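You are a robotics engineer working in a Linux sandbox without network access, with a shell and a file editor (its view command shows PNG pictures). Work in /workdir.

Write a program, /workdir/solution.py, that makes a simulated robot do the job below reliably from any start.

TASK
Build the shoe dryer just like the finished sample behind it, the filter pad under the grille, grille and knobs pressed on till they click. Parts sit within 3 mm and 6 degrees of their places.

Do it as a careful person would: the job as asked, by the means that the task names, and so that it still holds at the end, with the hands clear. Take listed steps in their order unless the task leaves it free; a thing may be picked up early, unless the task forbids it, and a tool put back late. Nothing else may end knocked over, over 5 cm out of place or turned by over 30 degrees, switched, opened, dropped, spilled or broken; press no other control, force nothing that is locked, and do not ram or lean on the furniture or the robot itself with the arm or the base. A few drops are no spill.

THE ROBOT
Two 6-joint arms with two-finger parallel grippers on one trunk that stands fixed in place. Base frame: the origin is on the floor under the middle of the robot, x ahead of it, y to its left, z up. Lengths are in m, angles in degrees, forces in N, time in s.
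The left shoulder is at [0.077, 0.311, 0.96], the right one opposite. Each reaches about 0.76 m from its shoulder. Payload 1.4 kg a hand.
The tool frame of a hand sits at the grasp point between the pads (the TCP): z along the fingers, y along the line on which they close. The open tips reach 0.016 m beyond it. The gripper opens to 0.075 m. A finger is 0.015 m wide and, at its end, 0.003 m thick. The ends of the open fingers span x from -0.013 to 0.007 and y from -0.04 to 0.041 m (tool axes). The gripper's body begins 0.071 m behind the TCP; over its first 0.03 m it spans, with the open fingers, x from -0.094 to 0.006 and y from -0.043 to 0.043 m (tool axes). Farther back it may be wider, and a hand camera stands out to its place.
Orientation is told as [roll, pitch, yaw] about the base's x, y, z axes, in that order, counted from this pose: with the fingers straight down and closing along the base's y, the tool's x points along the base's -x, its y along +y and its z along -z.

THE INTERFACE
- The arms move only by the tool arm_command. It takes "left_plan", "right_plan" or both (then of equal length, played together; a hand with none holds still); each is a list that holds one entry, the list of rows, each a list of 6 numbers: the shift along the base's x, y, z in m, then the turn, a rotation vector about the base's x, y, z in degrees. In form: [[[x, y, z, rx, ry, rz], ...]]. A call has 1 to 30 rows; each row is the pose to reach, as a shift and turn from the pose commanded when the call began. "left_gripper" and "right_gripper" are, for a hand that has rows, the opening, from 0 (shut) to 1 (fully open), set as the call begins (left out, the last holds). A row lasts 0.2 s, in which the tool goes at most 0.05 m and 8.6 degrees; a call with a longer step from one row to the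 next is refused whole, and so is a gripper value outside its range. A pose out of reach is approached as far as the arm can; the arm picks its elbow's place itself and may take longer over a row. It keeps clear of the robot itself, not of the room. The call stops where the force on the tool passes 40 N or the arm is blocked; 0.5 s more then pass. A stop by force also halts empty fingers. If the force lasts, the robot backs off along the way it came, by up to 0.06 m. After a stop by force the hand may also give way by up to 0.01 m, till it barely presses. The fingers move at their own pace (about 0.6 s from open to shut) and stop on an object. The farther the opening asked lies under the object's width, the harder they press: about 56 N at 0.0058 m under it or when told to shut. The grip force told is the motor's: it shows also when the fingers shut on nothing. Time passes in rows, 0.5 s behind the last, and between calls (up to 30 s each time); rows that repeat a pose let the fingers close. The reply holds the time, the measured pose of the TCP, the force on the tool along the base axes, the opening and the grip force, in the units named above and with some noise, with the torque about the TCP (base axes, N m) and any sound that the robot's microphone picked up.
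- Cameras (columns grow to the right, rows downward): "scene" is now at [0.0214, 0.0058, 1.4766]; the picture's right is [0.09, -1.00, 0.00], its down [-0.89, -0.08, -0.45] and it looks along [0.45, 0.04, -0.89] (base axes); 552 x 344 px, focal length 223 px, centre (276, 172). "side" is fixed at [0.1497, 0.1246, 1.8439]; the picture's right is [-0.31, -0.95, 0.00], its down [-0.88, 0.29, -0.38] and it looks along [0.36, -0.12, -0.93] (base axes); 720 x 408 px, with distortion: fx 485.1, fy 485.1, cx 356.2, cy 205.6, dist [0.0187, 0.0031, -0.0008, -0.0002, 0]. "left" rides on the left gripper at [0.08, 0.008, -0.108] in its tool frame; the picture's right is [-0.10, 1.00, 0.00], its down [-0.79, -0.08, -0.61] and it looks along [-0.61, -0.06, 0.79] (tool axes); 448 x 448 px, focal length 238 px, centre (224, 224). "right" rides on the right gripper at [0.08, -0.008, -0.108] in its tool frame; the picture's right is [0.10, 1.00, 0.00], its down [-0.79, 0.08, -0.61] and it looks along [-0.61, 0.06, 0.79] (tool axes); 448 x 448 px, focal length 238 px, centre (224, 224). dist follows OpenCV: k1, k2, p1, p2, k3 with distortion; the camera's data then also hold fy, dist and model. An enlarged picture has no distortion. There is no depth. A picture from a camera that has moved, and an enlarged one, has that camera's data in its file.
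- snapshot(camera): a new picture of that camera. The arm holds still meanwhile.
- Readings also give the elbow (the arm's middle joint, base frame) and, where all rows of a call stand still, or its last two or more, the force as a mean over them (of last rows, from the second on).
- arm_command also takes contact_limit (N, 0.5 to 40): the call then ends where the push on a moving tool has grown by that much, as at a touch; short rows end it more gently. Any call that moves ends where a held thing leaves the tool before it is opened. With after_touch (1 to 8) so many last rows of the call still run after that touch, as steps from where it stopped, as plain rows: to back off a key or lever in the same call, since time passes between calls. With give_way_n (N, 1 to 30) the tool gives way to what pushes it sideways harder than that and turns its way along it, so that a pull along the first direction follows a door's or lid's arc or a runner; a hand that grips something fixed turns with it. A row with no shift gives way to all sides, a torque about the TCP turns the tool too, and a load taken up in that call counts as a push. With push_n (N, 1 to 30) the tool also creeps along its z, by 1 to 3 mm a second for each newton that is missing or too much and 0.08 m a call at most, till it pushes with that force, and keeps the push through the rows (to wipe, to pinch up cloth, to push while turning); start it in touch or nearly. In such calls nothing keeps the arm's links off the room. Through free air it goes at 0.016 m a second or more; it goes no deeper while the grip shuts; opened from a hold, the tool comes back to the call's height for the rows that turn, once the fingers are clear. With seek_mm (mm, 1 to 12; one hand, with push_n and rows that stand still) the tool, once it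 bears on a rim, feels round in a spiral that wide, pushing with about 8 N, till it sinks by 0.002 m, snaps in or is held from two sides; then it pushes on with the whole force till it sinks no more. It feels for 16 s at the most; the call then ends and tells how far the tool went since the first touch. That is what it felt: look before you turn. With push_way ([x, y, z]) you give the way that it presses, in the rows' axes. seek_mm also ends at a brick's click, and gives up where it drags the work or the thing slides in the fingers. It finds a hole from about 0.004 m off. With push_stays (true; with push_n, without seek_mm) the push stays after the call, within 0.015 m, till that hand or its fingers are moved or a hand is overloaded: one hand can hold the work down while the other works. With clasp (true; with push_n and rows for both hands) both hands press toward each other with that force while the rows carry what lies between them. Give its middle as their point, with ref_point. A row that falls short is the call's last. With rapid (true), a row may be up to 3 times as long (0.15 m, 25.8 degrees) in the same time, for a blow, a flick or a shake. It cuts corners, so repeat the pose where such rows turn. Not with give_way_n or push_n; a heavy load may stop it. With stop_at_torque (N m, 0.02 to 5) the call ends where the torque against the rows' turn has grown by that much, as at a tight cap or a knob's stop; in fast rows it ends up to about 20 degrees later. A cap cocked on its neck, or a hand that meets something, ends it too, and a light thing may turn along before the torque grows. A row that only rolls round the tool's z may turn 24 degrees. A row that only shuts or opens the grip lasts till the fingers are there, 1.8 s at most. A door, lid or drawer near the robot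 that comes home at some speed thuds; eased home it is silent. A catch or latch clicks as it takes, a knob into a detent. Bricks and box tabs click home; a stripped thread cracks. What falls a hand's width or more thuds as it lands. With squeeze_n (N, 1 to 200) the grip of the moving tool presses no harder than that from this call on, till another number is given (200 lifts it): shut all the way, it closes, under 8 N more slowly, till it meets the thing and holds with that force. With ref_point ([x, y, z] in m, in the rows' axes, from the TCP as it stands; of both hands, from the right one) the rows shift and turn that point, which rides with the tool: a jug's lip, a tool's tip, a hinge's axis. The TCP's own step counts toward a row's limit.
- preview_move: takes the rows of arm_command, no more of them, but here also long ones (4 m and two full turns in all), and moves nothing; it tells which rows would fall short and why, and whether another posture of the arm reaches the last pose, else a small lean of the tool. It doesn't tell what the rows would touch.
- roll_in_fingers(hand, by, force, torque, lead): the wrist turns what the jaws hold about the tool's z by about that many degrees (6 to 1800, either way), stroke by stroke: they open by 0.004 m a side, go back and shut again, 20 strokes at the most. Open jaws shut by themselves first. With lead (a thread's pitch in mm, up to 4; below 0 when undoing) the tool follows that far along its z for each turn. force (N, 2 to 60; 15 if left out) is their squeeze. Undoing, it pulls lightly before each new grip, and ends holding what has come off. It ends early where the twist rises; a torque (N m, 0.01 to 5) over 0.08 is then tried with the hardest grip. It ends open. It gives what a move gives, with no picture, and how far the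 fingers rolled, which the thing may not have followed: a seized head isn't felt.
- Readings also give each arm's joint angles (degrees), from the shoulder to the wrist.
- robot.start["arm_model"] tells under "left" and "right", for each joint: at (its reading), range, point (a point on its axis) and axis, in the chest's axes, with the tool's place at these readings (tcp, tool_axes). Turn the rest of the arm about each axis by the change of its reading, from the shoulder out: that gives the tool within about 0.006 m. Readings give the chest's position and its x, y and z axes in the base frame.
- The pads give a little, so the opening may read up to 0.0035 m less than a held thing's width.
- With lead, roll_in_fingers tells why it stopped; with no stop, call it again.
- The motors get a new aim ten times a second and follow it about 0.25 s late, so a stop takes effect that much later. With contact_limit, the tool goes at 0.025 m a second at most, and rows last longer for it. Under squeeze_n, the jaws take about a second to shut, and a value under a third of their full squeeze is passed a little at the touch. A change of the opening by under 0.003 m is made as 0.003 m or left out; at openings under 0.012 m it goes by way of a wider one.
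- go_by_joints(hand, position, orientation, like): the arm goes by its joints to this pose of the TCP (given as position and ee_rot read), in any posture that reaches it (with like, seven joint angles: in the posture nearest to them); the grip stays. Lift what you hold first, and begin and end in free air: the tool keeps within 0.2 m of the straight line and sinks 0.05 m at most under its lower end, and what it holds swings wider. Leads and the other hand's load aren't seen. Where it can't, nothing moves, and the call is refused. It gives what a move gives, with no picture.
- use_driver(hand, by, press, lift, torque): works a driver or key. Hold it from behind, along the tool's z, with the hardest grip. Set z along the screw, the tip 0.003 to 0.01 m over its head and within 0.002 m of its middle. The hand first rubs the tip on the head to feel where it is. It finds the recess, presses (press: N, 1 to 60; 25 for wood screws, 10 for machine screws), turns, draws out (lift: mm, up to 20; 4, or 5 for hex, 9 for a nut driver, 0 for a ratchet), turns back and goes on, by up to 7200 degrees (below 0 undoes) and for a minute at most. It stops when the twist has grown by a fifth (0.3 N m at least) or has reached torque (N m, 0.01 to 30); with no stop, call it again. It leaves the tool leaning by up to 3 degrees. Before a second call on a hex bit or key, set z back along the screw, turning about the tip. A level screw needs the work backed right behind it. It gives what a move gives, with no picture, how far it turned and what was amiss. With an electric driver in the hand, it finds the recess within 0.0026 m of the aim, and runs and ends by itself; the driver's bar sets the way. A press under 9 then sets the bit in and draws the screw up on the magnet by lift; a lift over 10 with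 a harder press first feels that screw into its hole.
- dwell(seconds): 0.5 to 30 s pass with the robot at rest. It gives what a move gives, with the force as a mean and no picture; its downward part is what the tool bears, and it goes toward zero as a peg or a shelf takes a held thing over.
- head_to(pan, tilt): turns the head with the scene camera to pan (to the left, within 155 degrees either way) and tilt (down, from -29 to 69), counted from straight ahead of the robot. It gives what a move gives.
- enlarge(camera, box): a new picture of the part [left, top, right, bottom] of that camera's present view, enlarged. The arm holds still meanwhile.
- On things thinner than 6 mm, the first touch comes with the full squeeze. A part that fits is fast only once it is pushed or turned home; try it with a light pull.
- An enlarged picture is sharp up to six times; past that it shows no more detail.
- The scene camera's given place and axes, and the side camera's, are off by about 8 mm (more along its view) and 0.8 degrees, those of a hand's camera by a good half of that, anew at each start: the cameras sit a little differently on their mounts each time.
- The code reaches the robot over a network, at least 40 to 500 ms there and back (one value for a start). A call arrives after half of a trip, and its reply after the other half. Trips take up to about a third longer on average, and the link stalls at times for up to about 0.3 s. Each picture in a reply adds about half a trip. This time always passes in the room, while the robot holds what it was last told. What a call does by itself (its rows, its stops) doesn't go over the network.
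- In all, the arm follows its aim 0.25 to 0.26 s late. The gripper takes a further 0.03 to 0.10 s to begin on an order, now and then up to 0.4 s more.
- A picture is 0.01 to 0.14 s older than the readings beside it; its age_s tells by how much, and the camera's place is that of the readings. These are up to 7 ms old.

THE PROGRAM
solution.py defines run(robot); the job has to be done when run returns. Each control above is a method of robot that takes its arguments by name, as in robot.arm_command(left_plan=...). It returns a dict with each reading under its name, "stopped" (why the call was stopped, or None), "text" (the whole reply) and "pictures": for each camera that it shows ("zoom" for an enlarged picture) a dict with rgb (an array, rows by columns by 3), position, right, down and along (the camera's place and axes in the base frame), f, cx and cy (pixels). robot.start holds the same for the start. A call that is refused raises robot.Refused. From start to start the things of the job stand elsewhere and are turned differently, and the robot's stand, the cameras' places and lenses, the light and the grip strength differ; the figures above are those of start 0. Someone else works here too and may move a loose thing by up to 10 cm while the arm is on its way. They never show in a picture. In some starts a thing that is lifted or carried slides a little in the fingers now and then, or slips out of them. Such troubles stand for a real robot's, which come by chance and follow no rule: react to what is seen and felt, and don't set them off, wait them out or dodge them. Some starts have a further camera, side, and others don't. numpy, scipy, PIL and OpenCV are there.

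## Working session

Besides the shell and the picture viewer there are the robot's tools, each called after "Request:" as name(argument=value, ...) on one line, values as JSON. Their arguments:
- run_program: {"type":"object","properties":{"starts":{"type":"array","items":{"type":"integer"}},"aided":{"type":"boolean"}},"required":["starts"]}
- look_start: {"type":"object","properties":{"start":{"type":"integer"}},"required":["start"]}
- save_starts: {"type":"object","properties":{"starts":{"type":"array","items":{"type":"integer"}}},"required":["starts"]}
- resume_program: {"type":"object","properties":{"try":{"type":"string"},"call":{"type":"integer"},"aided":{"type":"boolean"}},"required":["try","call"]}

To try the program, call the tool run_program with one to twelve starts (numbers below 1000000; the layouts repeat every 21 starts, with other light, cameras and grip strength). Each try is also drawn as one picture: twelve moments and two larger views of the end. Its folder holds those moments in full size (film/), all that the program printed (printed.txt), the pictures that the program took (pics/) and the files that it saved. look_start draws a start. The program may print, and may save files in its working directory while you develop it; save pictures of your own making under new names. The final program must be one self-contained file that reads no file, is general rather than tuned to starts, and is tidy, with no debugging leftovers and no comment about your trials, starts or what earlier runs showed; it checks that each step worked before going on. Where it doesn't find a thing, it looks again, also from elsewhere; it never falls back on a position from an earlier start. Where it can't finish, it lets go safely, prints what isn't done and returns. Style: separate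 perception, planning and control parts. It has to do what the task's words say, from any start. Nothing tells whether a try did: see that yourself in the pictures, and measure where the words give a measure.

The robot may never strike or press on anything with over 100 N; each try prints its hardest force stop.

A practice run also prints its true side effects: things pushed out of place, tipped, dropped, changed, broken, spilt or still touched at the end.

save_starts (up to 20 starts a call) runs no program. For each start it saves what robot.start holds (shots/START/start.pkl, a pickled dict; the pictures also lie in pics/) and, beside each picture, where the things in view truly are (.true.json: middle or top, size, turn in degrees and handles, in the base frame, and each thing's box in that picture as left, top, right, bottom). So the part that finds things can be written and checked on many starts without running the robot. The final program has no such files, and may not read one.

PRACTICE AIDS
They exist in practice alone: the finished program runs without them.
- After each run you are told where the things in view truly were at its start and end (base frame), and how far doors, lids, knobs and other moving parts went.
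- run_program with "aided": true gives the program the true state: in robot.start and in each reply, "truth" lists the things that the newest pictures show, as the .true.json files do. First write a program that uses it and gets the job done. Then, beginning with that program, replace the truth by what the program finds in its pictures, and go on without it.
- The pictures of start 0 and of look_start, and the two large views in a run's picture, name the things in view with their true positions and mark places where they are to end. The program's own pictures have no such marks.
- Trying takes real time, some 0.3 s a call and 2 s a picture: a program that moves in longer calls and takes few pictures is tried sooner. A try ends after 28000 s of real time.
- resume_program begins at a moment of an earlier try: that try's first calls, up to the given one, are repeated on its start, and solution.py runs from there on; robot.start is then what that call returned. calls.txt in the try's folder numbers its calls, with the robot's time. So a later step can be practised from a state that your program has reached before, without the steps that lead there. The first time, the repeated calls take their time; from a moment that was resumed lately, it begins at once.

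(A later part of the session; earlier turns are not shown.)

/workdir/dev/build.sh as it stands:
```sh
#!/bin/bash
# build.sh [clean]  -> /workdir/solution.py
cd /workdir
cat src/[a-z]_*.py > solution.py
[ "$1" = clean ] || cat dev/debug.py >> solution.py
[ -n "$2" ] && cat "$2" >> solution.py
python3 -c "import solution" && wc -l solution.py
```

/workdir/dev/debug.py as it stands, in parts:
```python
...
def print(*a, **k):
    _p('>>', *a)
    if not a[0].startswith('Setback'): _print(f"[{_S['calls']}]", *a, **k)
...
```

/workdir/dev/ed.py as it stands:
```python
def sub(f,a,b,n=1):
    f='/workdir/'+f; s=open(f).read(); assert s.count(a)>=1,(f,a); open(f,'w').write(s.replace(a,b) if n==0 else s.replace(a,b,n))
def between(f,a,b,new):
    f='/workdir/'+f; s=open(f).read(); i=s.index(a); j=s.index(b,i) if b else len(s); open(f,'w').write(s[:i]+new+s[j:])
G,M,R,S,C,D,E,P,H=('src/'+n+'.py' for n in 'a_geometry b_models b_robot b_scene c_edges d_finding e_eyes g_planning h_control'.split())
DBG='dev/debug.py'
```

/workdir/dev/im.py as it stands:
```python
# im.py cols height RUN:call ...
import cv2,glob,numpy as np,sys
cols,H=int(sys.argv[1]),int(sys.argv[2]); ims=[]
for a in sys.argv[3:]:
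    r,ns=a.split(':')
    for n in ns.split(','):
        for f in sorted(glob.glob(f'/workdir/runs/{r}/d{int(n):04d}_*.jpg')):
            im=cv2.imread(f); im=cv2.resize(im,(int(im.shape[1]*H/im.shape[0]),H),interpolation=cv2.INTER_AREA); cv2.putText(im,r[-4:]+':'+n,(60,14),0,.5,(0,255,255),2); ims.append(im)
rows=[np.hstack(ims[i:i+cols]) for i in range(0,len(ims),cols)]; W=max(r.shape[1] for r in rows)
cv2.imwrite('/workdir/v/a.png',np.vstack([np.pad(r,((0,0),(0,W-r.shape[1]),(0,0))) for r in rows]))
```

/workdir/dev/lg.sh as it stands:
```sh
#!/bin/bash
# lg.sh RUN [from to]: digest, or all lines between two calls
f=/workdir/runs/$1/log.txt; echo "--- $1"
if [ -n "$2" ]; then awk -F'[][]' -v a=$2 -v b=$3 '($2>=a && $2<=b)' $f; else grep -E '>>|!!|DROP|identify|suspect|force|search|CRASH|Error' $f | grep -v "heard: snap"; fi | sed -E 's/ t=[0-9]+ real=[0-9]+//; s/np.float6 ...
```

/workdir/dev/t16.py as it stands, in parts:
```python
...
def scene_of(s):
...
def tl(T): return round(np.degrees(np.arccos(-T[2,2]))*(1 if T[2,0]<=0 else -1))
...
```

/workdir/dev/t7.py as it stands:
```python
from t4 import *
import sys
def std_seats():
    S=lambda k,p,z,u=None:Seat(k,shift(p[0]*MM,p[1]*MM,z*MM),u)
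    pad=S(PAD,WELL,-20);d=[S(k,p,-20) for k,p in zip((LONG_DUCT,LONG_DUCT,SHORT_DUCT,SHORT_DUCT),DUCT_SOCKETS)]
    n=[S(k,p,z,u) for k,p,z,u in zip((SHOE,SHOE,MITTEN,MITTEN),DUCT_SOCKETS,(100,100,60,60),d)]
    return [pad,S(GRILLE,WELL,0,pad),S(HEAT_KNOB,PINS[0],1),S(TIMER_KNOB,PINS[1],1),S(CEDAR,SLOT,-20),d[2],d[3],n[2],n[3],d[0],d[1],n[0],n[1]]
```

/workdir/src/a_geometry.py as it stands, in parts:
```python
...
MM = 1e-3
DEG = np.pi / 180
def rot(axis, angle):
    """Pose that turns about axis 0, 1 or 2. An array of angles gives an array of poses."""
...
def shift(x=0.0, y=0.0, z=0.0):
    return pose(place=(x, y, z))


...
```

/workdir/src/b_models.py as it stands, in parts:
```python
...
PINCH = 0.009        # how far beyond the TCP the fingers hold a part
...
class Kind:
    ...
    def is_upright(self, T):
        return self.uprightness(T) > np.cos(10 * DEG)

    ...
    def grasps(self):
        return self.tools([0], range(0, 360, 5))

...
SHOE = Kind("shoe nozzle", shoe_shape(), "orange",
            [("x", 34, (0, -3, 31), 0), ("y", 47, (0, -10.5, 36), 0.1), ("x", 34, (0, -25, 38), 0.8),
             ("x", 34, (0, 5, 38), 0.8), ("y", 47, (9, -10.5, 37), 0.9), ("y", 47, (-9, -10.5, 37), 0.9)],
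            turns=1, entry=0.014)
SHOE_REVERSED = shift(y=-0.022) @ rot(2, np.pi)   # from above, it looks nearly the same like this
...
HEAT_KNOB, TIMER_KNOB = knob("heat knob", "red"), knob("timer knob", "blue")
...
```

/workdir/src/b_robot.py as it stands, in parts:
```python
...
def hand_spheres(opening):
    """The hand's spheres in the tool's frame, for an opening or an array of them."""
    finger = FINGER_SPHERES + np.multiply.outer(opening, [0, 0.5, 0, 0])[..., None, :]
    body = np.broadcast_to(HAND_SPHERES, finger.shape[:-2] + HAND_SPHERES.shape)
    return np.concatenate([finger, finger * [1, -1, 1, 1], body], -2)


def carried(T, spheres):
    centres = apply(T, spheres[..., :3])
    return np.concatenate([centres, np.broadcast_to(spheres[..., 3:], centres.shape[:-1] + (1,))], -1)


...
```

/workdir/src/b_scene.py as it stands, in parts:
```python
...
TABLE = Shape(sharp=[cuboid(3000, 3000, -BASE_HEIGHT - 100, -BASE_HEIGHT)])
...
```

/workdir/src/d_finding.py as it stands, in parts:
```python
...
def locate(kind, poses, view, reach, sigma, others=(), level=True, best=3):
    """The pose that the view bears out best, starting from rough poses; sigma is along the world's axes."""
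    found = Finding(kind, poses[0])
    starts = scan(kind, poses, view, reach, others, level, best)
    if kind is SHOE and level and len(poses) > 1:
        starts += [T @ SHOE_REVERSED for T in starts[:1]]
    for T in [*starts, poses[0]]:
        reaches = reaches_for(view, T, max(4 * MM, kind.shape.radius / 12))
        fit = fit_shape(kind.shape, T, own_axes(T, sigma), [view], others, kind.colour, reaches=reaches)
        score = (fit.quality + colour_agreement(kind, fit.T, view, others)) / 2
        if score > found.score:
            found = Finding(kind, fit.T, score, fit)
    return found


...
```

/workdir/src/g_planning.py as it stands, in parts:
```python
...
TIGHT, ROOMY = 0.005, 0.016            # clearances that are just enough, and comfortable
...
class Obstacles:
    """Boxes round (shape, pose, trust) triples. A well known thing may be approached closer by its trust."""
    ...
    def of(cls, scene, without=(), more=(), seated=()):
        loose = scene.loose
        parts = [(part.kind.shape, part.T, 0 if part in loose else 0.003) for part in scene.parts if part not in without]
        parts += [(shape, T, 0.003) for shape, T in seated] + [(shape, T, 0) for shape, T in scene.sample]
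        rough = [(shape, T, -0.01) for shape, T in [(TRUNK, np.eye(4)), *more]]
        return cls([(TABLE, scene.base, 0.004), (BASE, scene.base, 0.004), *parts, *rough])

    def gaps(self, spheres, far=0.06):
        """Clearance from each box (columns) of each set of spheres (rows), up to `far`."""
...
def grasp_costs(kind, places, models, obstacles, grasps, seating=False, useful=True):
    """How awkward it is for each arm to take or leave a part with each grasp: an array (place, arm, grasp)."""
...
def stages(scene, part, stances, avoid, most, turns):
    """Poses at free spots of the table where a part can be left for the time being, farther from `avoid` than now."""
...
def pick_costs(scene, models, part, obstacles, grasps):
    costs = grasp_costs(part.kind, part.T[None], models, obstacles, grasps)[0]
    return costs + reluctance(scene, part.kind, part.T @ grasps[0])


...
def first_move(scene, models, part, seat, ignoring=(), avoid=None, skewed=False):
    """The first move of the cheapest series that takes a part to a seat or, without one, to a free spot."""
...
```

Request:
run_program(starts=[80,1009,1011,1012,1015,1016,1017,1018], aided=true)

```text
start 80: the program ran to its end; ended at 1129 s after 615 calls; force stops 0; side effects: none; picture: runs/041_start80/film.png
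truly, at the start (base frame, m): long duct middle [0.612, 0.058, 0.807], turned -87.0 degrees; long duct middle [0.615, -0.287, 0.807], turned -121.0 degrees; short duct middle [0.53, 0.336, 0.787], turned 65.0 degrees; short duct middle [0.469, -0.186, 0.787], turned -25.0 degrees; shoe nozzle middle [0.542, -0.217, 0.763], turned 120.0 degrees; shoe nozzle middle [0.457, 0.324, 0.763], turned 143.0 degrees; mitten nozzle middle [0.634, 0.265, 0.769], turned -123.0 degrees; mitten nozzle middle [0.518, -0.29, 0.769], turned -162.0 degrees; filter pad middle [0.412, -0.068, 0.749], turned -62.0 degrees; cedar block middle [0.548, -0.083, 0.762], turned 93.0 degrees; filter grille middle [0.394, 0.168, 0.746], turned 62.0 degrees; heat knob middle [0.37, 0.307, 0.749], turned -97.0 degrees; timer knob middle [0.36, -0.146, 0.749], turned -156.0 degrees; dryer base middle [0.52, 0.08, 0.771], turned -90.0 degrees
truly, at the end (base frame, m): long duct middle [0.55, 0.173, 0.837], turned -90.0 degrees; long duct middle [0.55, 0.111, 0.837], turned -90.0 degrees; short duct middle [0.55, 0.049, 0.817], turned 90.0 degrees; short duct middle [0.55, -0.013, 0.817], turned -90.0 degrees; shoe nozzle middle [0.54, 0.112, 0.913], turned -90.0 degrees; shoe nozzle middle [0.54, 0.173, 0.913], turned -90.0 degrees; mitten nozzle middle [0.551, 0.049, 0.879], turned -90.0 degrees; mitten nozzle middle [0.55, -0.012, 0.879], turned -90.0 degrees; filter pad middle [0.488, 0.15, 0.779], turned 91.0 degrees; cedar block middle [0.488, 0.08, 0.792], turned 90.0 degrees; filter grille middle [0.488, 0.15, 0.796], turned 90.0 degrees; heat knob middle [0.488, 0.032, 0.8], turned -143.0 degrees; timer knob middle [0.488, -0.018, 0.8], turned -137.0 degrees
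[615] end t=1126 real=873 cpu=113 547MB
[615] The shoe dryer is built.

start 1009: the program ran to its end; ended at 1885 s after 929 calls; force stops 0; side effects: none; picture: runs/041_start1009/film.png
truly, at the start (base frame, m): long duct middle [0.731, -0.032, 0.807], turned 176.0 degrees; long duct middle [0.5, -0.426, 0.807], turned 123.0 degrees; short duct middle [0.516, 0.075, 0.787], turned 144.0 degrees; short duct middle [0.575, -0.4, 0.787], turned -18.0 degrees; shoe nozzle middle [0.4, -0.144, 0.763], turned 53.0 degrees; shoe nozzle middle [0.628, 0.01, 0.763], turned 89.0 degrees; mitten nozzle middle [0.532, 0.223, 0.769], turned 91.0 degrees; mitten nozzle middle [0.512, -0.517, 0.769], turned 162.0 degrees; filter pad middle [0.499, -0.353, 0.749], turned -103.0 degrees; cedar block middle [0.441, -0.204, 0.762], turned -100.0 degrees; filter grille middle [0.424, -0.032, 0.746], turned -158.0 degrees; heat knob middle [0.47, 0.166, 0.749], turned -86.0 degrees; timer knob middle [0.428, -0.33, 0.749], turned 34.0 degrees; dryer base middle [0.57, -0.17, 0.771], turned -90.0 degrees; folded football shirt middle [0.525, 0.707, 0.791], turned -90.0 degrees; folded football shirt middle [0.52, 0.708, 0.771], turned -89.0 degrees
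truly, at the end (base frame, m): long duct middle [0.6, -0.139, 0.837], turned 90.0 degrees; long duct middle [0.6, -0.077, 0.837], turned 90.0 degrees; short duct middle [0.6, -0.201, 0.817], turned 90.0 degrees; short duct middle [0.6, -0.263, 0.817], turned 90.0 degrees; shoe nozzle middle [0.59, -0.077, 0.913], turned -90.0 degrees; shoe nozzle middle [0.59, -0.139, 0.913], turned -89.0 degrees; mitten nozzle middle [0.6, -0.263, 0.879], turned 90.0 degrees; mitten nozzle middle [0.601, -0.2, 0.879], turned -90.0 degrees; filter pad middle [0.538, -0.1, 0.779], turned 90.0 degrees; cedar block middle [0.538, -0.17, 0.792], turned 88.0 degrees; filter grille middle [0.538, -0.1, 0.796], turned 90.0 degrees; heat knob middle [0.538, -0.218, 0.8], turned 140.0 degrees; timer knob middle [0.538, -0.268, 0.8], turned 36.0 degrees
[929] end t=1881 real=1543 cpu=182 424MB
[929] The shoe dryer is built.

start 1011: the program ran to its end; ended at 1290 s after 689 calls; force stops 0; side effects: none; picture: runs/041_start1011/film.png
truly, at the start (base frame, m): long duct middle [0.352, 0.632, 0.807], turned -75.0 degrees; long duct middle [0.431, 0.295, 0.807], turned 52.0 degrees; short duct middle [0.307, 0.584, 0.787], turned -113.0 degrees; short duct middle [0.579, 0.231, 0.787], turned -157.0 degrees; shoe nozzle middle [0.603, 0.516, 0.763], turned -144.0 degrees; shoe nozzle middle [0.189, 0.635, 0.763], turned -51.0 degrees; mitten nozzle middle [0.527, 0.506, 0.769], turned 113.0 degrees; mitten nozzle middle [0.655, 0.237, 0.769], turned -39.0 degrees; filter pad middle [0.484, 0.238, 0.749], turned 161.0 degrees; cedar block middle [0.75, 0.187, 0.762], turned -84.0 degrees; filter grille middle [0.33, 0.353, 0.746], turned -175.0 degrees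; heat knob middle [0.128, 0.666, 0.749], turned -23.0 degrees; timer knob middle [0.555, 0.044, 0.749], turned 83.0 degrees; dryer base middle [0.417, 0.46, 0.771], turned -45.0 degrees
truly, at the end (base frame, m): long duct middle [0.373, 0.546, 0.837], turned -45.0 degrees; long duct middle [0.417, 0.502, 0.837], turned -45.0 degrees; short duct middle [0.504, 0.415, 0.817], turned -45.0 degrees; short duct middle [0.46, 0.459, 0.817], turned 135.0 degrees; shoe nozzle middle [0.409, 0.495, 0.913], turned -45.0 degrees; shoe nozzle middle [0.365, 0.538, 0.913], turned -45.0 degrees; mitten nozzle middle [0.505, 0.415, 0.879], turned -45.0 degrees; mitten nozzle middle [0.46, 0.458, 0.879], turned -46.0 degrees; filter pad middle [0.345, 0.486, 0.779], turned -45.0 degrees; cedar block middle [0.395, 0.437, 0.792], turned -45.0 degrees; filter grille middle [0.345, 0.486, 0.796], turned 135.0 degrees; heat knob middle [0.429, 0.403, 0.8], turned -120.0 degrees; timer knob middle [0.464, 0.368, 0.8], turned 55.0 degrees
[689] end t=1289 real=1030 cpu=141 365MB
[689] The shoe dryer is built.

start 1012: the program ran to its end; ended at 1849 s after 726 calls; force stops 0; side effects: none; picture: runs/041_start1012/film.png
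truly, at the start (base frame, m): long duct middle [0.476, 0.162, 0.807], turned 35.0 degrees; long duct middle [0.353, -0.19, 0.807], turned -18.0 degrees; short duct middle [0.549, 0.289, 0.787], turned -102.0 degrees; short duct middle [0.635, -0.023, 0.787], turned -17.0 degrees; shoe nozzle middle [0.477, -0.33, 0.763], turned 10.0 degrees; shoe nozzle middle [0.344, 0.372, 0.763], turned -169.0 degrees; mitten nozzle middle [0.677, 0.094, 0.769], turned 171.0 degrees; mitten nozzle middle [0.489, -0.396, 0.769], turned -73.0 degrees; filter pad middle [0.395, -0.062, 0.749], turned -34.0 degrees; cedar block middle [0.624, -0.312, 0.762], turned -148.0 degrees; filter grille middle [0.363, 0.094, 0.746], turned -10.0 degrees; heat knob middle [0.425, 0.327, 0.749], turned -124.0 degrees; timer knob middle [0.389, -0.418, 0.749], turned -35.0 degrees; dryer base middle [0.52, -0.02, 0.771], turned -90.0 degrees
truly, at the end (base frame, m): 
[726] end t=1818 real=1871 cpu=582 813MB
[726] Not done: heat knob.

start 1015: the program ran to its end; ended at 973 s after 609 calls; force stops 0; side effects: none; picture: runs/041_start1015/film.png
truly, at the start (base frame, m): long duct middle [0.678, 0.13, 0.807], turned 3.0 degrees; long duct middle [0.476, -0.239, 0.807], turned -57.0 degrees; short duct middle [0.5, -0.039, 0.787], turned -170.0 degrees; short duct middle [0.476, -0.587, 0.787], turned 136.0 degrees; shoe nozzle middle [0.646, -0.448, 0.763], turned -75.0 degrees; shoe nozzle middle [0.533, 0.125, 0.763], turned 63.0 degrees; mitten nozzle middle [0.409, -0.186, 0.769], turned -127.0 degrees; mitten nozzle middle [0.557, -0.465, 0.769], turned 88.0 degrees; filter pad middle [0.57, -0.395, 0.749], turned -121.0 degrees; cedar block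 middle [0.484, -0.31, 0.762], turned -50.0 degrees; filter grille middle [0.459, -0.118, 0.746], turned -1.0 degrees; heat knob middle [0.57, 0.061, 0.749], turned -97.0 degrees; timer knob middle [0.477, -0.518, 0.749], turned 89.0 degrees
truly, at the end (base frame, m): long duct middle [0.618, -0.159, 0.803], turned 179.0 degrees; long duct middle [0.65, -0.027, 0.837], turned -90.0 degrees; short duct middle [0.65, -0.213, 0.817], turned 90.0 degrees; short duct middle [0.65, -0.151, 0.817], turned 90.0 degrees; shoe nozzle middle [0.64, -0.026, 0.913], turned -90.0 degrees; shoe nozzle middle [0.533, 0.125, 0.763], turned 63.0 degrees; mitten nozzle middle [0.65, -0.213, 0.879], turned -91.0 degrees; mitten nozzle middle [0.65, -0.152, 0.879], turned 90.0 degrees; filter pad middle [0.588, -0.05, 0.779], turned -91.0 degrees; cedar block middle [0.588, -0.12, 0.792], turned -91.0 degrees; filter grille middle [0.588, -0.05, 0.796], turned 90.0 degrees; heat knob middle [0.588, -0.168, 0.8], turned -164.0 degrees; timer knob middle [0.588, -0.218, 0.8], turned -120.0 degrees
[609] end t=968 real=804 cpu=112 397MB
[609] Not done: long duct, shoe nozzle.

start 1016: the program ran to its end; ended at 1777 s after 1071 calls; force stops 0; side effects: none; picture: runs/041_start1016/film.png
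truly, at the start (base frame, m): long duct middle [0.691, 0.027, 0.807], turned 70.0 degrees; long duct middle [0.563, -0.488, 0.807], turned 125.0 degrees; short duct middle [0.357, -0.282, 0.787], turned -119.0 degrees; short duct middle [0.602, -0.307, 0.787], turned -95.0 degrees; shoe nozzle middle [0.263, -0.284, 0.763], turned -107.0 degrees; shoe nozzle middle [0.491, 0.091, 0.763], turned -38.0 degrees; mitten nozzle middle [0.476, -0.021, 0.769], turned -32.0 degrees; mitten nozzle middle [0.352, -0.452, 0.769], turned 171.0 degrees; filter pad middle [0.325, -0.379, 0.749], turned -138.0 degrees; cedar block middle [0.492, -0.487, 0.762], turned -61.0 degrees; filter grille middle [0.346, -0.116, 0.746], turned 13.0 degrees; heat knob middle [0.35, -0.031, 0.749], turned 45.0 degrees; timer knob middle [0.294, -0.508, 0.749], turned -102.0 degrees; dryer base middle [0.47, -0.27, 0.771], turned -90.0 degrees
truly, at the end (base frame, m): long duct middle [0.5, -0.177, 0.837], turned 90.0 degrees; long duct middle [0.5, -0.239, 0.837], turned -90.0 degrees; short duct middle [0.5, -0.301, 0.817], turned 90.0 degrees; short duct middle [0.5, -0.363, 0.817], turned -90.0 degrees; shoe nozzle middle [0.49, -0.176, 0.913], turned -90.0 degrees; shoe nozzle middle [0.472, 0.055, 0.755], turned -17.0 degrees; mitten nozzle middle [0.5, -0.363, 0.879], turned -90.0 degrees; mitten nozzle middle [0.5, -0.301, 0.879], turned -90.0 degrees; filter pad middle [0.438, -0.2, 0.779], turned -90.0 degrees; cedar block middle [0.438, -0.27, 0.792], turned -89.0 degrees; filter grille middle [0.438, -0.2, 0.796], turned 90.0 degrees; heat knob middle [0.438, -0.318, 0.8], turned -45.0 degrees; timer knob middle [0.438, -0.368, 0.8], turned -118.0 degrees; folded football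 shirt middle [0.425, 0.607, 0.791], turned -90.0 degrees; folded football shirt middle [0.42, 0.608, 0.771], turned -89.0 degrees; folded football shirt middle [0.419, 0.603, 0.75], turned -91.0 degrees
[1071] end t=1757 real=1508 cpu=204 566MB
[1071] Not done: shoe nozzle.

start 1017: the program ran to its end; ended at 1812 s after 1001 calls; force stops 0; side effects: none; picture: runs/041_start1017/film.png
truly, at the start (base frame, m): long duct middle [0.517, 0.505, 0.807], turned -90.0 degrees; long duct middle [0.633, 0.008, 0.807], turned 172.0 degrees; short duct middle [0.503, 0.346, 0.787], turned 96.0 degrees; short duct middle [0.336, -0.191, 0.787], turned 139.0 degrees; shoe nozzle middle [0.73, -0.105, 0.763], turned 175.0 degrees; shoe nozzle middle [0.361, 0.254, 0.763], turned -152.0 degrees; mitten nozzle middle [0.63, 0.075, 0.769], turned -67.0 degrees; mitten nozzle middle [0.373, -0.255, 0.769], turned 8.0 degrees; filter pad middle [0.375, -0.067, 0.749], turned 11.0 degrees; cedar block middle [0.503, -0.171, 0.762], turned -36.0 degrees; filter grille middle [0.344, 0.142, 0.746], turned -110.0 degrees; heat knob middle [0.378, 0.457, 0.749], turned 149.0 degrees; timer knob middle [0.314, -0.284, 0.749], turned 164.0 degrees; dryer base middle [0.52, 0.08, 0.771], turned -90.0 degrees
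truly, at the end (base frame, m): long duct middle [0.55, 0.173, 0.837], turned 90.0 degrees; long duct middle [0.55, 0.111, 0.837], turned 90.0 degrees; short duct middle [0.55, -0.013, 0.817], turned 90.0 degrees; short duct middle [0.55, 0.049, 0.817], turned 90.0 degrees; shoe nozzle middle [0.54, 0.111, 0.913], turned -90.0 degrees; shoe nozzle middle [0.54, 0.173, 0.913], turned -90.0 degrees; mitten nozzle middle [0.55, -0.012, 0.879], turned -90.0 degrees; mitten nozzle middle [0.55, 0.049, 0.879], turned 89.0 degrees; filter pad middle [0.488, 0.15, 0.779], turned 90.0 degrees; cedar block middle [0.488, 0.08, 0.792], turned -90.0 degrees; filter grille middle [0.488, 0.15, 0.796], turned 90.0 degrees; heat knob middle [0.488, 0.032, 0.8], turned 133.0 degrees; timer knob middle [0.488, -0.018, 0.8], turned -169.0 degrees
[1001] end t=1812 real=1562 cpu=259 442MB
[1001] The shoe dryer is built.

start 1018: the program ran to its end; ended at 2044 s after 879 calls; force stops 0; side effects: none; picture: runs/041_start1018/film.png
truly, at the start (base frame, m): long duct middle [0.662, 0.019, 0.807], turned 154.0 degrees; long duct middle [0.593, -0.37, 0.807], turned -163.0 degrees; short duct middle [0.589, 0.384, 0.787], turned 41.0 degrees; short duct middle [0.458, -0.362, 0.787], turned -3.0 degrees; shoe nozzle middle [0.656, -0.163, 0.763], turned -21.0 degrees; shoe nozzle middle [0.556, 0.147, 0.763], turned 41.0 degrees; mitten nozzle middle [0.371, 0.307, 0.769], turned -141.0 degrees; mitten nozzle middle [0.636, -0.257, 0.769], turned -102.0 degrees; filter pad middle [0.358, -0.159, 0.749], turned 173.0 degrees; cedar block middle [0.466, -0.24, 0.762], turned -27.0 degrees; filter grille middle [0.465, 0.14, 0.746], turned -66.0 degrees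; heat knob middle [0.349, 0.217, 0.749], turned -137.0 degrees; timer knob middle [0.384, -0.365, 0.749], turned 73.0 degrees; dryer base middle [0.52, -0.07, 0.771], turned -90.0 degrees
truly, at the end (base frame, m): 
[879] end t=2002 real=1982 cpu=585 793MB
[879] Not done: timer knob, shoe nozzle.
```

```bash
cd /workdir && for s in 1012 1015 1016 1018; do echo "--- $s"; grep -E 'DROP|Setback|identify|CRASH|suspect|heard: (?!snap)' runs/041_start$s/log.txt | cut -c1-130 | head -24; done; grep -c DROP runs/041_*/log.txt
```

```text
--- 1012
[102] DROP filter grille [354.4 98.8 765.6]
[104] >> Setback: the filter grille has left the fingers.
[113] identify filter grille 0.92 at [360.2 99.4 744.4] tilt 1 e[-0.3 1.4 1.4] t0 6s
[118] >> Setback: the filter grille isn't where it was.
[126] identify filter grille 0.92 at [314.6 133.5 745.5] tilt 1 e[-2.2 -2. 2.6] t0 3s
[172] DROP heat knob [475.6 252.7 920.7]
[174] >> Setback: the heat knob has left the fingers.
[182] identify heat knob 0.91 at [414.3 262.4 747.1] tilt 180 e[-59. 8.1 -183.8] t0 2s
[343] DROP mitten nozzle [524.2 -48.3 922.3]
[345] >> Setback: the mitten nozzle has left the fingers.
[353] identify mitten nozzle 0.94 at [336. -50.1 751.1] tilt 93 e[-332.8 -148.3 -14.8] t0 4s
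[378] identify mitten nozzle 0.93 at [351.6 126.2 750.1] tilt 92 e[-319.2 28.2 -15.8] t0 5s
[495] DROP long duct [470.8 164.4 854.5]
[497] >> Setback: the long duct has left the fingers.
[506] identify long duct 0.86 at [376.8 150.3 750.3] tilt 90 e[-93.3 -15.4 -53.6] t0 4s
[573] identify long duct 0.78 at [350.3 -213.4 806.1] tilt 1 e[7.3 -27.5 2.2] t0 13s
[641] DROP shoe nozzle [360.2 -248.7 769.5]
[643] >> Setback: the shoe nozzle has left the fingers.
[651] identify shoe nozzle 0.89 at [362.8 -233.1 752.7] tilt 56 e[-104. 93. -7.3] t0 4s
[674] identify shoe nozzle 0.82 at [347.5 -215.4 762.9] tilt 0 e[-119.5 110.5 2.9] t0 15s
--- 1015
[381] DROP mitten nozzle [615.7 -145.8 929.]
[383] >> Setback: the mitten nozzle has left the fingers.
[393] identify mitten nozzle 0.97 at [622.6 -164.5 822.5] tilt 2 e[-0.2 2.7 -0.6] t2 4s
[540] DROP long duct [607.4 -81.4 865.9]
[542] >> Setback: the long duct has left the fingers.
[552] identify long duct 0.87 at [618.8 -154.5 806.] tilt 90 e[1. -0.2 -0.1] t90 6s
--- 1016
[101] DROP filter grille [376.4 -146.6 829.6]
[103] >> Setback: the filter grille has left the fingers.
[119] identify filter grille 0.91 at [374.5 -146.2 754.1] tilt 1 e[-2.4 0.6 1.9] t0 4s
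[268] DROP cedar block [498.6 -486.9 794.8]
[270] >> Setback: the cedar block has left the fingers.
[293] identify cedar block 0.93 at [516.9 -523.9 755.9] tilt 90 e[1.9 -0.5 1.6] t90 2s
[351] identify cedar block 0.94 at [428.2 -69. 752.7] tilt 90 e[-0.6 2.4 -1.5] t90 6s
[447] DROP short duct [608.2 -316. 788.1]
[449] >> Setback: the short duct has left the fingers.
[465] identify short duct 0.90 at [583.7 -379.1 760.6] tilt 91 e[2.2 1.9 -1.6] t90 6s
[626] DROP long duct [512.3 -178.6 865.7]
[628] >> Setback: the long duct has left the fingers.
[645] identify long duct 0.78 at [597. -162.9 762.1] tilt 90 e[-1.8 0.3 -0.1] t90 14s
[724] identify long duct 0.89 at [342.9 -0.9 765.7] tilt 89 e[-1.6 0.6 3.5] t90 6s
[755] identify long duct 0.93 at [299.9 -150.3 814.6] tilt 0 e[-1. 0.7 1.4] t0 2s
[818] DROP shoe nozzle [504.8 88.4 811.9]
[820] >> Setback: the shoe nozzle has left the fingers.
[835] identify shoe nozzle 0.87 at [484.4 54.7 762.9] tilt 56 e[-2.7 0.6 1.6] t56 10s
[886] >> Setback: the shoe nozzle stands otherwise than planned.
[903] >> Setback: the shoe nozzle stands otherwise than planned.
[920] >> Setback: the shoe nozzle stands otherwise than planned.
[937] >> Setback: the shoe nozzle stands otherwise than planned.
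[954] >> Setback: the shoe nozzle stands otherwise than planned.
[971] >> Setback: the shoe nozzle stands otherwise than planned.
--- 1018
[198] DROP timer knob [381.1 -362.4 816.5]
[200] >> Setback: the timer knob has left the fingers.
[212] identify timer knob 0.83 at [344.1 -344.2 748.1] tilt 179 e[-38.6 19.1 -76.8] t1 3s
[289] DROP short duct [576. 383.1 806.9]
[291] >> Setback: the short duct has left the fingers.
[303] identify short duct 0.77 at [650.1 412.3 759.5] tilt 90 e[65.8 22.7 -27.4] t0 17s
[331] identify short duct 0.79 at [359.1 112.7 755.3] tilt 90 e[-226.9 -275.1 -31.6] t0 22s
[411] DROP mitten nozzle [362.4 211.8 771.3]
[413] >> Setback: the mitten nozzle has left the fingers.
[425] identify mitten nozzle 0.87 at [363.9 210.1 768.8] tilt 0 e[-3.6 -100.7 -0.1] t0 3s
[489] identify shoe nozzle 0.81 at [655.4 -155. 761.4] tilt 0 e[0.8 2.5 -1.5] t0 24s
[546] DROP long duct [424.7 183.4 830.2]
[548] >> Setback: the long duct has left the fingers.
[560] identify long duct 0.70 at [333.5 127.4 752.4] tilt 90 e[-325.5 104.8 -54.5] t0 16s
[664] DROP shoe nozzle [456.5 196. 777.4]
[666] >> Setback: the shoe nozzle has left the fingers.
[678] identify shoe nozzle 0.90 at [489.5 165.5 755.1] tilt 57 e[-63.2 14. -7.8] t0 4s
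[705] identify shoe nozzle 0.90 at [538.4 377.3 755.8] tilt 56 e[-13.1 225.5 -7.1] t0 4s
[709] >> Setback: the shoe nozzle stands otherwise than planned.
[727] >> Setback: the shoe nozzle has shifted too far in the fingers.
[746] identify shoe nozzle 0.91 at [532.4 382.1 756.5] tilt 56 e[-19.1 230.3 -6.4] t0 4s
[750] >> Setback: the shoe nozzle stands otherwise than planned.
[762] identify shoe nozzle 0.91 at [532.5 382.2 756.4] tilt 56 e[-18.9 230.4 -6.5] t0 4s
[766] >> Setback: the shoe nozzle stands otherwise than planned.
runs/041_start1009/log.txt:4
runs/041_start1011/log.txt:2
runs/041_start1012/log.txt:5
runs/041_start1015/log.txt:2
runs/041_start1016/log.txt:5
runs/041_start1017/log.txt:5
runs/041_start1018/log.txt:5
runs/041_start80/log.txt:0grep: warning: ? at start of expression
grep: warning: ? at start of expression
grep: warning: ? at start of expression
grep: warning: ? at start of expression
```

```bash
cd /workdir; W=170 dev/lg.sh 041_start1016 835 925; W=170 dev/lg.sh 041_start1018 678 770; python3 dev/im.py 4 330 041_start1016:886,903 041_start1018:709,750
```

```text
--- 041_start1016
[835] identify shoe nozzle 0.87 at [484.4 54.7 762.9] tilt 56 e[-2.7 0.6 1.6] t56 10s
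[836] == shoe nozzle right seat cost 1.4 w 47 tilt -20>-20 from [284.5 -286.7 746.2] to [512.8 -178.3 896.2]
[839] look 0.90 moved [-0.2 1. 0.3 0.2 0.3 1.1] e[-0.1 0.2 0.2] t0 tool err 
[842] look 0.90 moved [-0.1 -0.7 0.7 0. 0.3 0.] e[-0.1 -0.5 1.] t0 tool err [1. 0.3 1.3 0.1 0.6 0.2]
[845] hold 0.88 [-0.2 -0.3 -0.3 0.1 -0. -0.2] w 0.0462
[849] seat 0.88 [0.2 -4.5 46. -0.2 -1.3 0.] dhold [0. 0.1 -0.3 0.2] e[1.1 -0.6 0.7] t2
[855] seat 0.84 [-0.7 0.4 18.6 -0. -0.2 0.4] dhold [0. 0. -0.1 -0.1] e[1.1 -0.5 0.6] t1
[861] seat 0.84 [-0.9 0.8 17.3 -0.3 0.3 0.1] dhold [0. -0. 0. 0.] e[1.1 -0.7 0.3] t0
[865] seat 0.82 [-1.2 -0.1 16.4 0.2 0.4 0.1] dhold [-0.1 0. 0.2 -0.] e[0.8 -1. 0.5] t0
[867] lower 16.4 23:16.6/3,1N 20:16.5/2,1N True [0.1 0.3]
[872] left 0.86 [0.8 -0.6 0.3 0.7 0.9 -0.2] dhold False e[0.9 -0.9 0.3] t0
[882] == shoe nozzle right table cost 2.1 w 34 tilt 26>-30 from [491.8 78.3 758.6] to [376.8 17.1 746.2]
[886] look 0.72 moved [-1.5 -9.8 -18.2 43.8 142.9 -100.] e[-0.6 1.7 0.6] t56 tool err 
[886] >> Setback: the shoe nozzle stands otherwise than planned.
[899] == shoe nozzle right table cost 2.3 w 34 tilt 17>-40 from [489.9 66.5 740.5] to [454.1 44.2 746.2]
[903] look 0.75 moved [5.6 13. 18.2 -43.6 -143.1 99.9] e[1. 1.9 1.6] t56 tool err 
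[903] >> Setback: the shoe nozzle stands otherwise than planned.
[916] == shoe nozzle right table cost 2.1 w 34 tilt 26>-30 from [493.3 77.8 758.6] to [376.8 17.1 746.2]
[920] look 0.72 moved [-2.9 -9.2 -18.4 -44. -143.1 99.9] e[-0.6 1.8 0.4] t56 tool err 
[920] >> Setback: the shoe nozzle stands otherwise than planned.
--- 041_start1018
[678] identify shoe nozzle 0.90 at [489.5 165.5 755.1] tilt 57 e[-63.2 14. -7.8] t0 4s
[679] == shoe nozzle left table cost 3.6 w 34 tilt 3>4 from [475.9 186.3 751.2] to [535.5 399.6 750.6]
[682] look 0.97 moved [-0.9 0.4 0.6 0.2 -0.5 0.3] e[-64.1 14.4 -7.2] t0 tool err 
[685] look 0.92 moved [0.1 0.6 0.5 1.2 1.3 -0.3] e[-64. 14.9 -7.4] t0 tool err [0.9 0.2 -0.2 1.2 1.4 -0.1]
[688] hold 0.85 [0.1 0.2 -0.5 -0. 0.1 0.1] w 0.0332
[690] hold 0.83 [0. -0.2 -0.1 -0. -0.1 0.2] w 0.0332
[705] identify shoe nozzle 0.90 at [538.4 377.3 755.8] tilt 56 e[-13.1 225.5 -7.1] t0 4s
[706] == shoe nozzle left table cost 2.6 w 34 tilt 26>-30 from [538.5 402.2 751.9] to [380.3 303.5 739.9]
[709] look 0.70 moved [-2. -11.6 -16.4 0.3 150.1 -98.9] e[-15.1 225.4 -6.1] t0 tool err 
[709] >> Setback: the shoe nozzle stands otherwise than planned.
[718] == shoe nozzle left seat cost 1.5 w 34 tilt -7>50 from [532.7 389.3 735.4] to [548.1 -34.1 889.9]
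[721] look 0.62 moved [1.3 1.5 0.3 0.1 2. 3.6] e[-16.1 225.6 -5.8] t0 tool err 
[724] look 0.50 moved [-3.2 1.1 0.7 0.6 4.9 -2.7] e[-18.2 226.4 -5.4] t0 tool err [-0.8 1.1 0.1 0.6 5. -2.6]
[727] hold 0.44/0.77 [12.9 -0.5 -0.2 -0.9 22.5 2.2] w 0.0336
[727] >> Setback: the shoe nozzle has shifted too far in the fingers.
[729] hold 0.76 [0.1 -0.1 -0.1 0. 0.1 0.2] w 0.0336
[732] hold 0.60/0.60 [-0.3 0.6 0.5 0.3 -1. -0.2] w 0.0336
[746] identify shoe nozzle 0.91 at [532.4 382.1 756.5] tilt 56 e[-19.1 230.3 -6.4] t0 4s
[747] == shoe nozzle left table cost 3.2 w 34 tilt 26>-30 from [539. 358.2 752.3] to [380.3 303.5 739.9]
[750] look 0.85 moved [-4.3 10.1 -18.1 38.6 -143. -102.1] e[-20. 228.9 -7.1] t0 tool err 
[750] >> Setback: the shoe nozzle stands otherwise than planned.
[762] identify shoe nozzle 0.91 at [532.5 382.2 756.4] tilt 56 e[-18.9 230.4 -6.5] t0 4s
[763] == shoe nozzle left table cost 3.2 w 34 tilt 26>-30 from [539.1 358.3 752.2] to [380.3 303.5 739.9]
[766] look 0.83 moved [-4.3 10.2 -17.6 39.3 -143. -101.8] e[-20.1 229.1 -6.7] t0 tool err 
[766] >> Setback: the shoe nozzle stands otherwise than planned.
```

View /workdir/v/a.png

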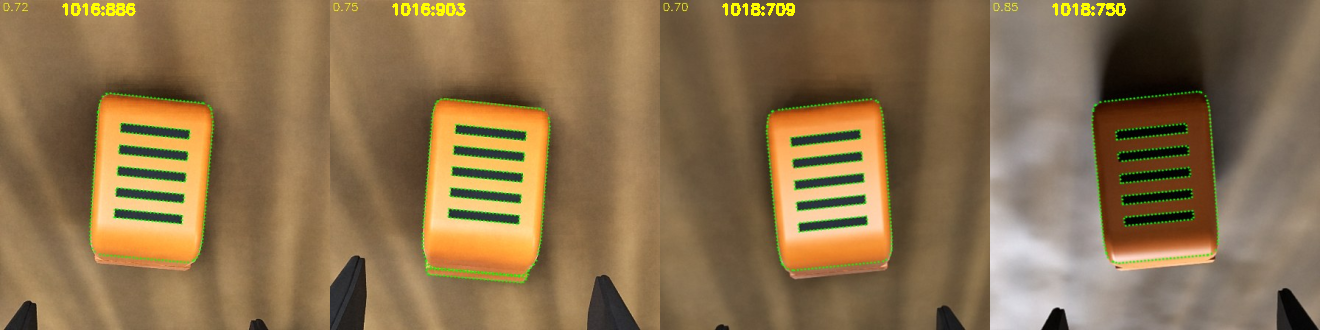

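```bash
cd /workdir/dev && cat > e1.py <<'EOF'
from ed import *
sub(D,'''    if kind is SHOE and level and len(poses) > 1:
        starts += [T @ SHOE_REVERSED for T in starts[:1]]''','''    if kind is SHOE and level and len(poses) > 1:
        starts += [T @ SHOE_REVERSED for T in starts[:1] if SHOE.is_upright(T)]''')
EOF
python3 e1.py && ./build.sh; W=170 ./lg.sh 041_start1012 175 215 | head; W=150 ./lg.sh 041_start1012 690 730 | tail -8; cd ..; python3 dev/im.py 2 330 041_start1012:182 041_start1018:212 041_start1015:552
```

```text
2708 solution.py
--- 041_start1012
[179] search: missing 1 found [('heat knob', [416.0, 263.0, 737.0], (1.0))] still []
[182] identify heat knob 0.91 at [414.3 262.4 747.1] tilt 180 e[-59. 8.1 -183.8] t0 2s
[183] == timer knob right seat cost 1.3 w 28 tilt 0>0 from [377.7 -415.4 736.9] to [479.4 -115.4 788.]
[186] look 0.83 moved [-3.3 -1.4 0.7 -0.1 0.1 -0.5] e[-2.3 -2.5 0.6] t0 tool err 
[189] look 0.82 moved [-0.3 -0.8 -0.1 -0. 0.2 -0.3] e[-2.5 -3.3 0.5] t0 tool err [-1.1 -0.4 0.6 -0.1 0. -0.1]
[192] hold 0.67/0.67 [0.5 -0. -0.3 0.1 0. 0.] w 0.0268
[196] seat 0.86 [2.1 -1.1 42.5 -0.2 -0.3 -0.4] dhold [0.2 -0. -0.4 -0.1] e[101.4 299. 93.5] t0
[201] seat 0.87 [-0.1 0.5 15.2 -0. -0.4 -0.4] dhold [0. -0. -0. 0.1] e[99.2 300.5 66.2] t0
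[207] !! ['heard: snap'] None
[695] seat 0.80 [-1.5 1. 17.8 0.1 -0.3 -0.1] dhold [0.3 -0.1 -0.6 -0.4] e[61.2 342.1 167.5] t0
[703] seat 0.81 [-2.1 0.4 16.2 -0.2 -0.3 0.3] dhold [0.1 0. -0.2 -0.2] e[61.5 341.4 166.1] t0
[708] seat 0.79 [-1.3 -0.1 18.1 -0.1 -0. 0.3] dhold [-0. 0. 0.1 0.] e[62.3 340.8 167.8] t0
[710] lower 18.1 26:17.7/3,2N 23:17.9/-0,3N True [3.4 -0.5]
[715] left 0.86 [1. -0.2 -0.1 -0.1 0.4 -0.3] dhold False e[63.9 340.4 149.9] t0
[726] >> end cpu=582 813MB
[726] forces [1.2 2.7 6.5 9.5]
[726] >> Not done: heat knob.
```

View /workdir/v/a.png

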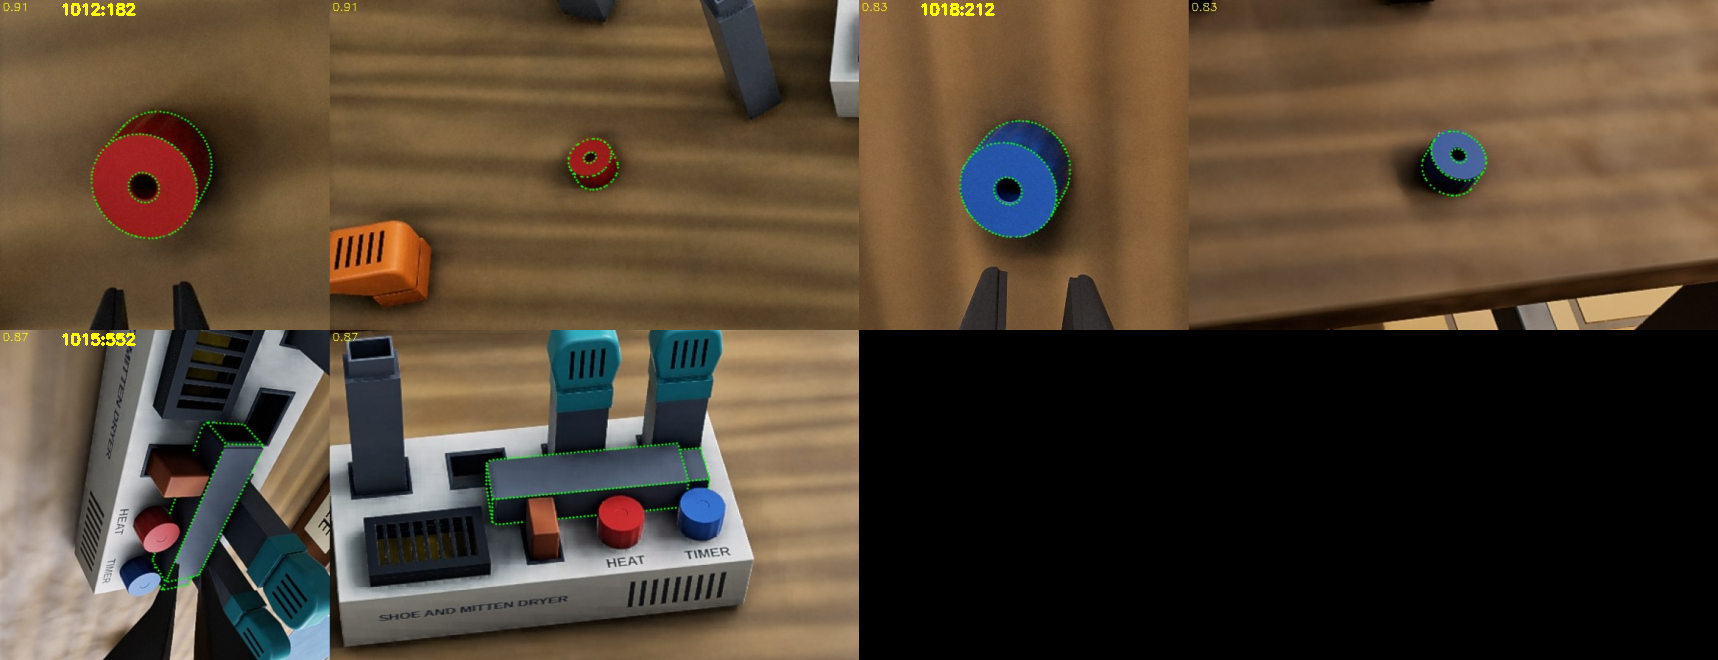

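```bash
cd /workdir/dev && cat > t71.py <<'EOF'
from t16 import *
np.set_printoptions(precision=2,suppress=True,linewidth=200)
sc,M=scene_of(4)
K=HEAT_KNOB
print([r[2,2].round(2) for r in K.rests], len(K.grasps[0]))
p=[p for p in sc.parts if p.kind is K][0]
p.T=shift(.414,.262,.74+.018)@rot(0,np.pi)
seat=[s for s in sc.seats if s.kind is K][0]
ob=Obstacles.of(sc,[p])
G=K.grasps
st=pick_costs(sc,M,p,ob,G)
ok=np.isfinite(st).any(0)
print('pick tilts',sorted(set(tl(T) for T in p.T@G[0][ok])))
for nm,rest in zip('abc',K.rests):
    H=stages(sc,p,[rest],None,6,np.arange(0,360,24))
    c=grasp_costs(K,H,M,ob,G)
    pp,a,g=np.nonzero(np.isfinite(c))
    print(rest[2,2].round(2),len(H),'tilts',sorted(set(tl(H[i]@G[0][j]) for i,j in zip(pp[::7],g[::7]))),'common with pick',np.isfinite(c+st).sum())
t=time.time();m=first_move(sc,M,p,seat);print(m.cost,time.time()-t)
EOF
python3 t71.py
```

```text
[np.float64(1.0), np.float64(-1.0), np.float64(0.0)] 3456
pick tilts [-35, -30, -25, -20, -15, -10, -5, 0, 5, 10, 15, 20, 25, 30, 35, 40, 45, 50]
1.0 90 tilts [-35, -30, -25, -20, -15, -10, -5, 0, 5, 10, 15, 20, 25, 30, 35, 40, 45, 50] common with pick 0
-1.0 90 tilts [-35, -30, -25, -20, -15, -10, -5, 0, 5, 10, 15, 20, 25, 30, 35, 40, 45, 50] common with pick 2581
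0.0 90 tilts [-35, -31, -30, -27, -26, -22, -21, -18, -16, -14, -11, -9, -8, -6, 6, 8, 9, 11, 14, 16, 18, 21, 22, 26, 27, 30, 31, 35, 36, 40, 41, 45, 46, 50, 51] common with pick 0
inf 9.373717784881592
```

```bash
cd /workdir/dev && cat > t72.py <<'EOF'
from t16 import *
np.set_printoptions(precision=1,suppress=True,linewidth=200)
sc,M=scene_of(4)
ob=Obstacles([(TABLE,sc.base,.004)])
for h in (10,12.5,13.6,15,17,20):
  for pinch in (PINCH,PINCH+.003):
    t=np.arange(-60,70)
    tools=shift(.4,.2,.74+h*MM)@rot(1,np.pi-t*DEG)@shift(z=-pinch)
    g=ob.gaps(carried(tools,hand_spheres(.047)),ROOMY).min(1)
    ok=t[g>TIGHT]; print(h,pinch,tl(tools[g>TIGHT][0]),tl(tools[g>TIGHT][-1]),end=' | ')
  print()
for K in KINDS.values():
    if K.grips: print(K.name,[round(np.degrees(np.arccos(r[2,2]))) for r in K.rests])
EOF
python3 t72.py
```

```text
10 0.009 -36 50 | 10 0.012 -37 50 | 
12.5 0.009 -37 50 | 12.5 0.012 -38 51 | 
13.6 0.009 -37 51 | 13.6 0.012 -39 52 | 
15 0.009 -38 51 | 15 0.012 -39 52 | 
17 0.009 -39 52 | 17 0.012 -40 53 | 
20 0.009 -41 53 | 20 0.012 -42 54 | 
long duct [0, 90, 90, 180]
short duct [0, 90, 90, 180]
shoe nozzle [0, 90, 90, 56, 91, 180, 125]
mitten nozzle [0, 93, 84, 180]
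filter pad [0, 90, 90]
cedar block [0, 90, 90]
filter grille [0, 180, 90, 90]
heat knob [0, 180, 90]
timer knob [0, 180, 90]
```

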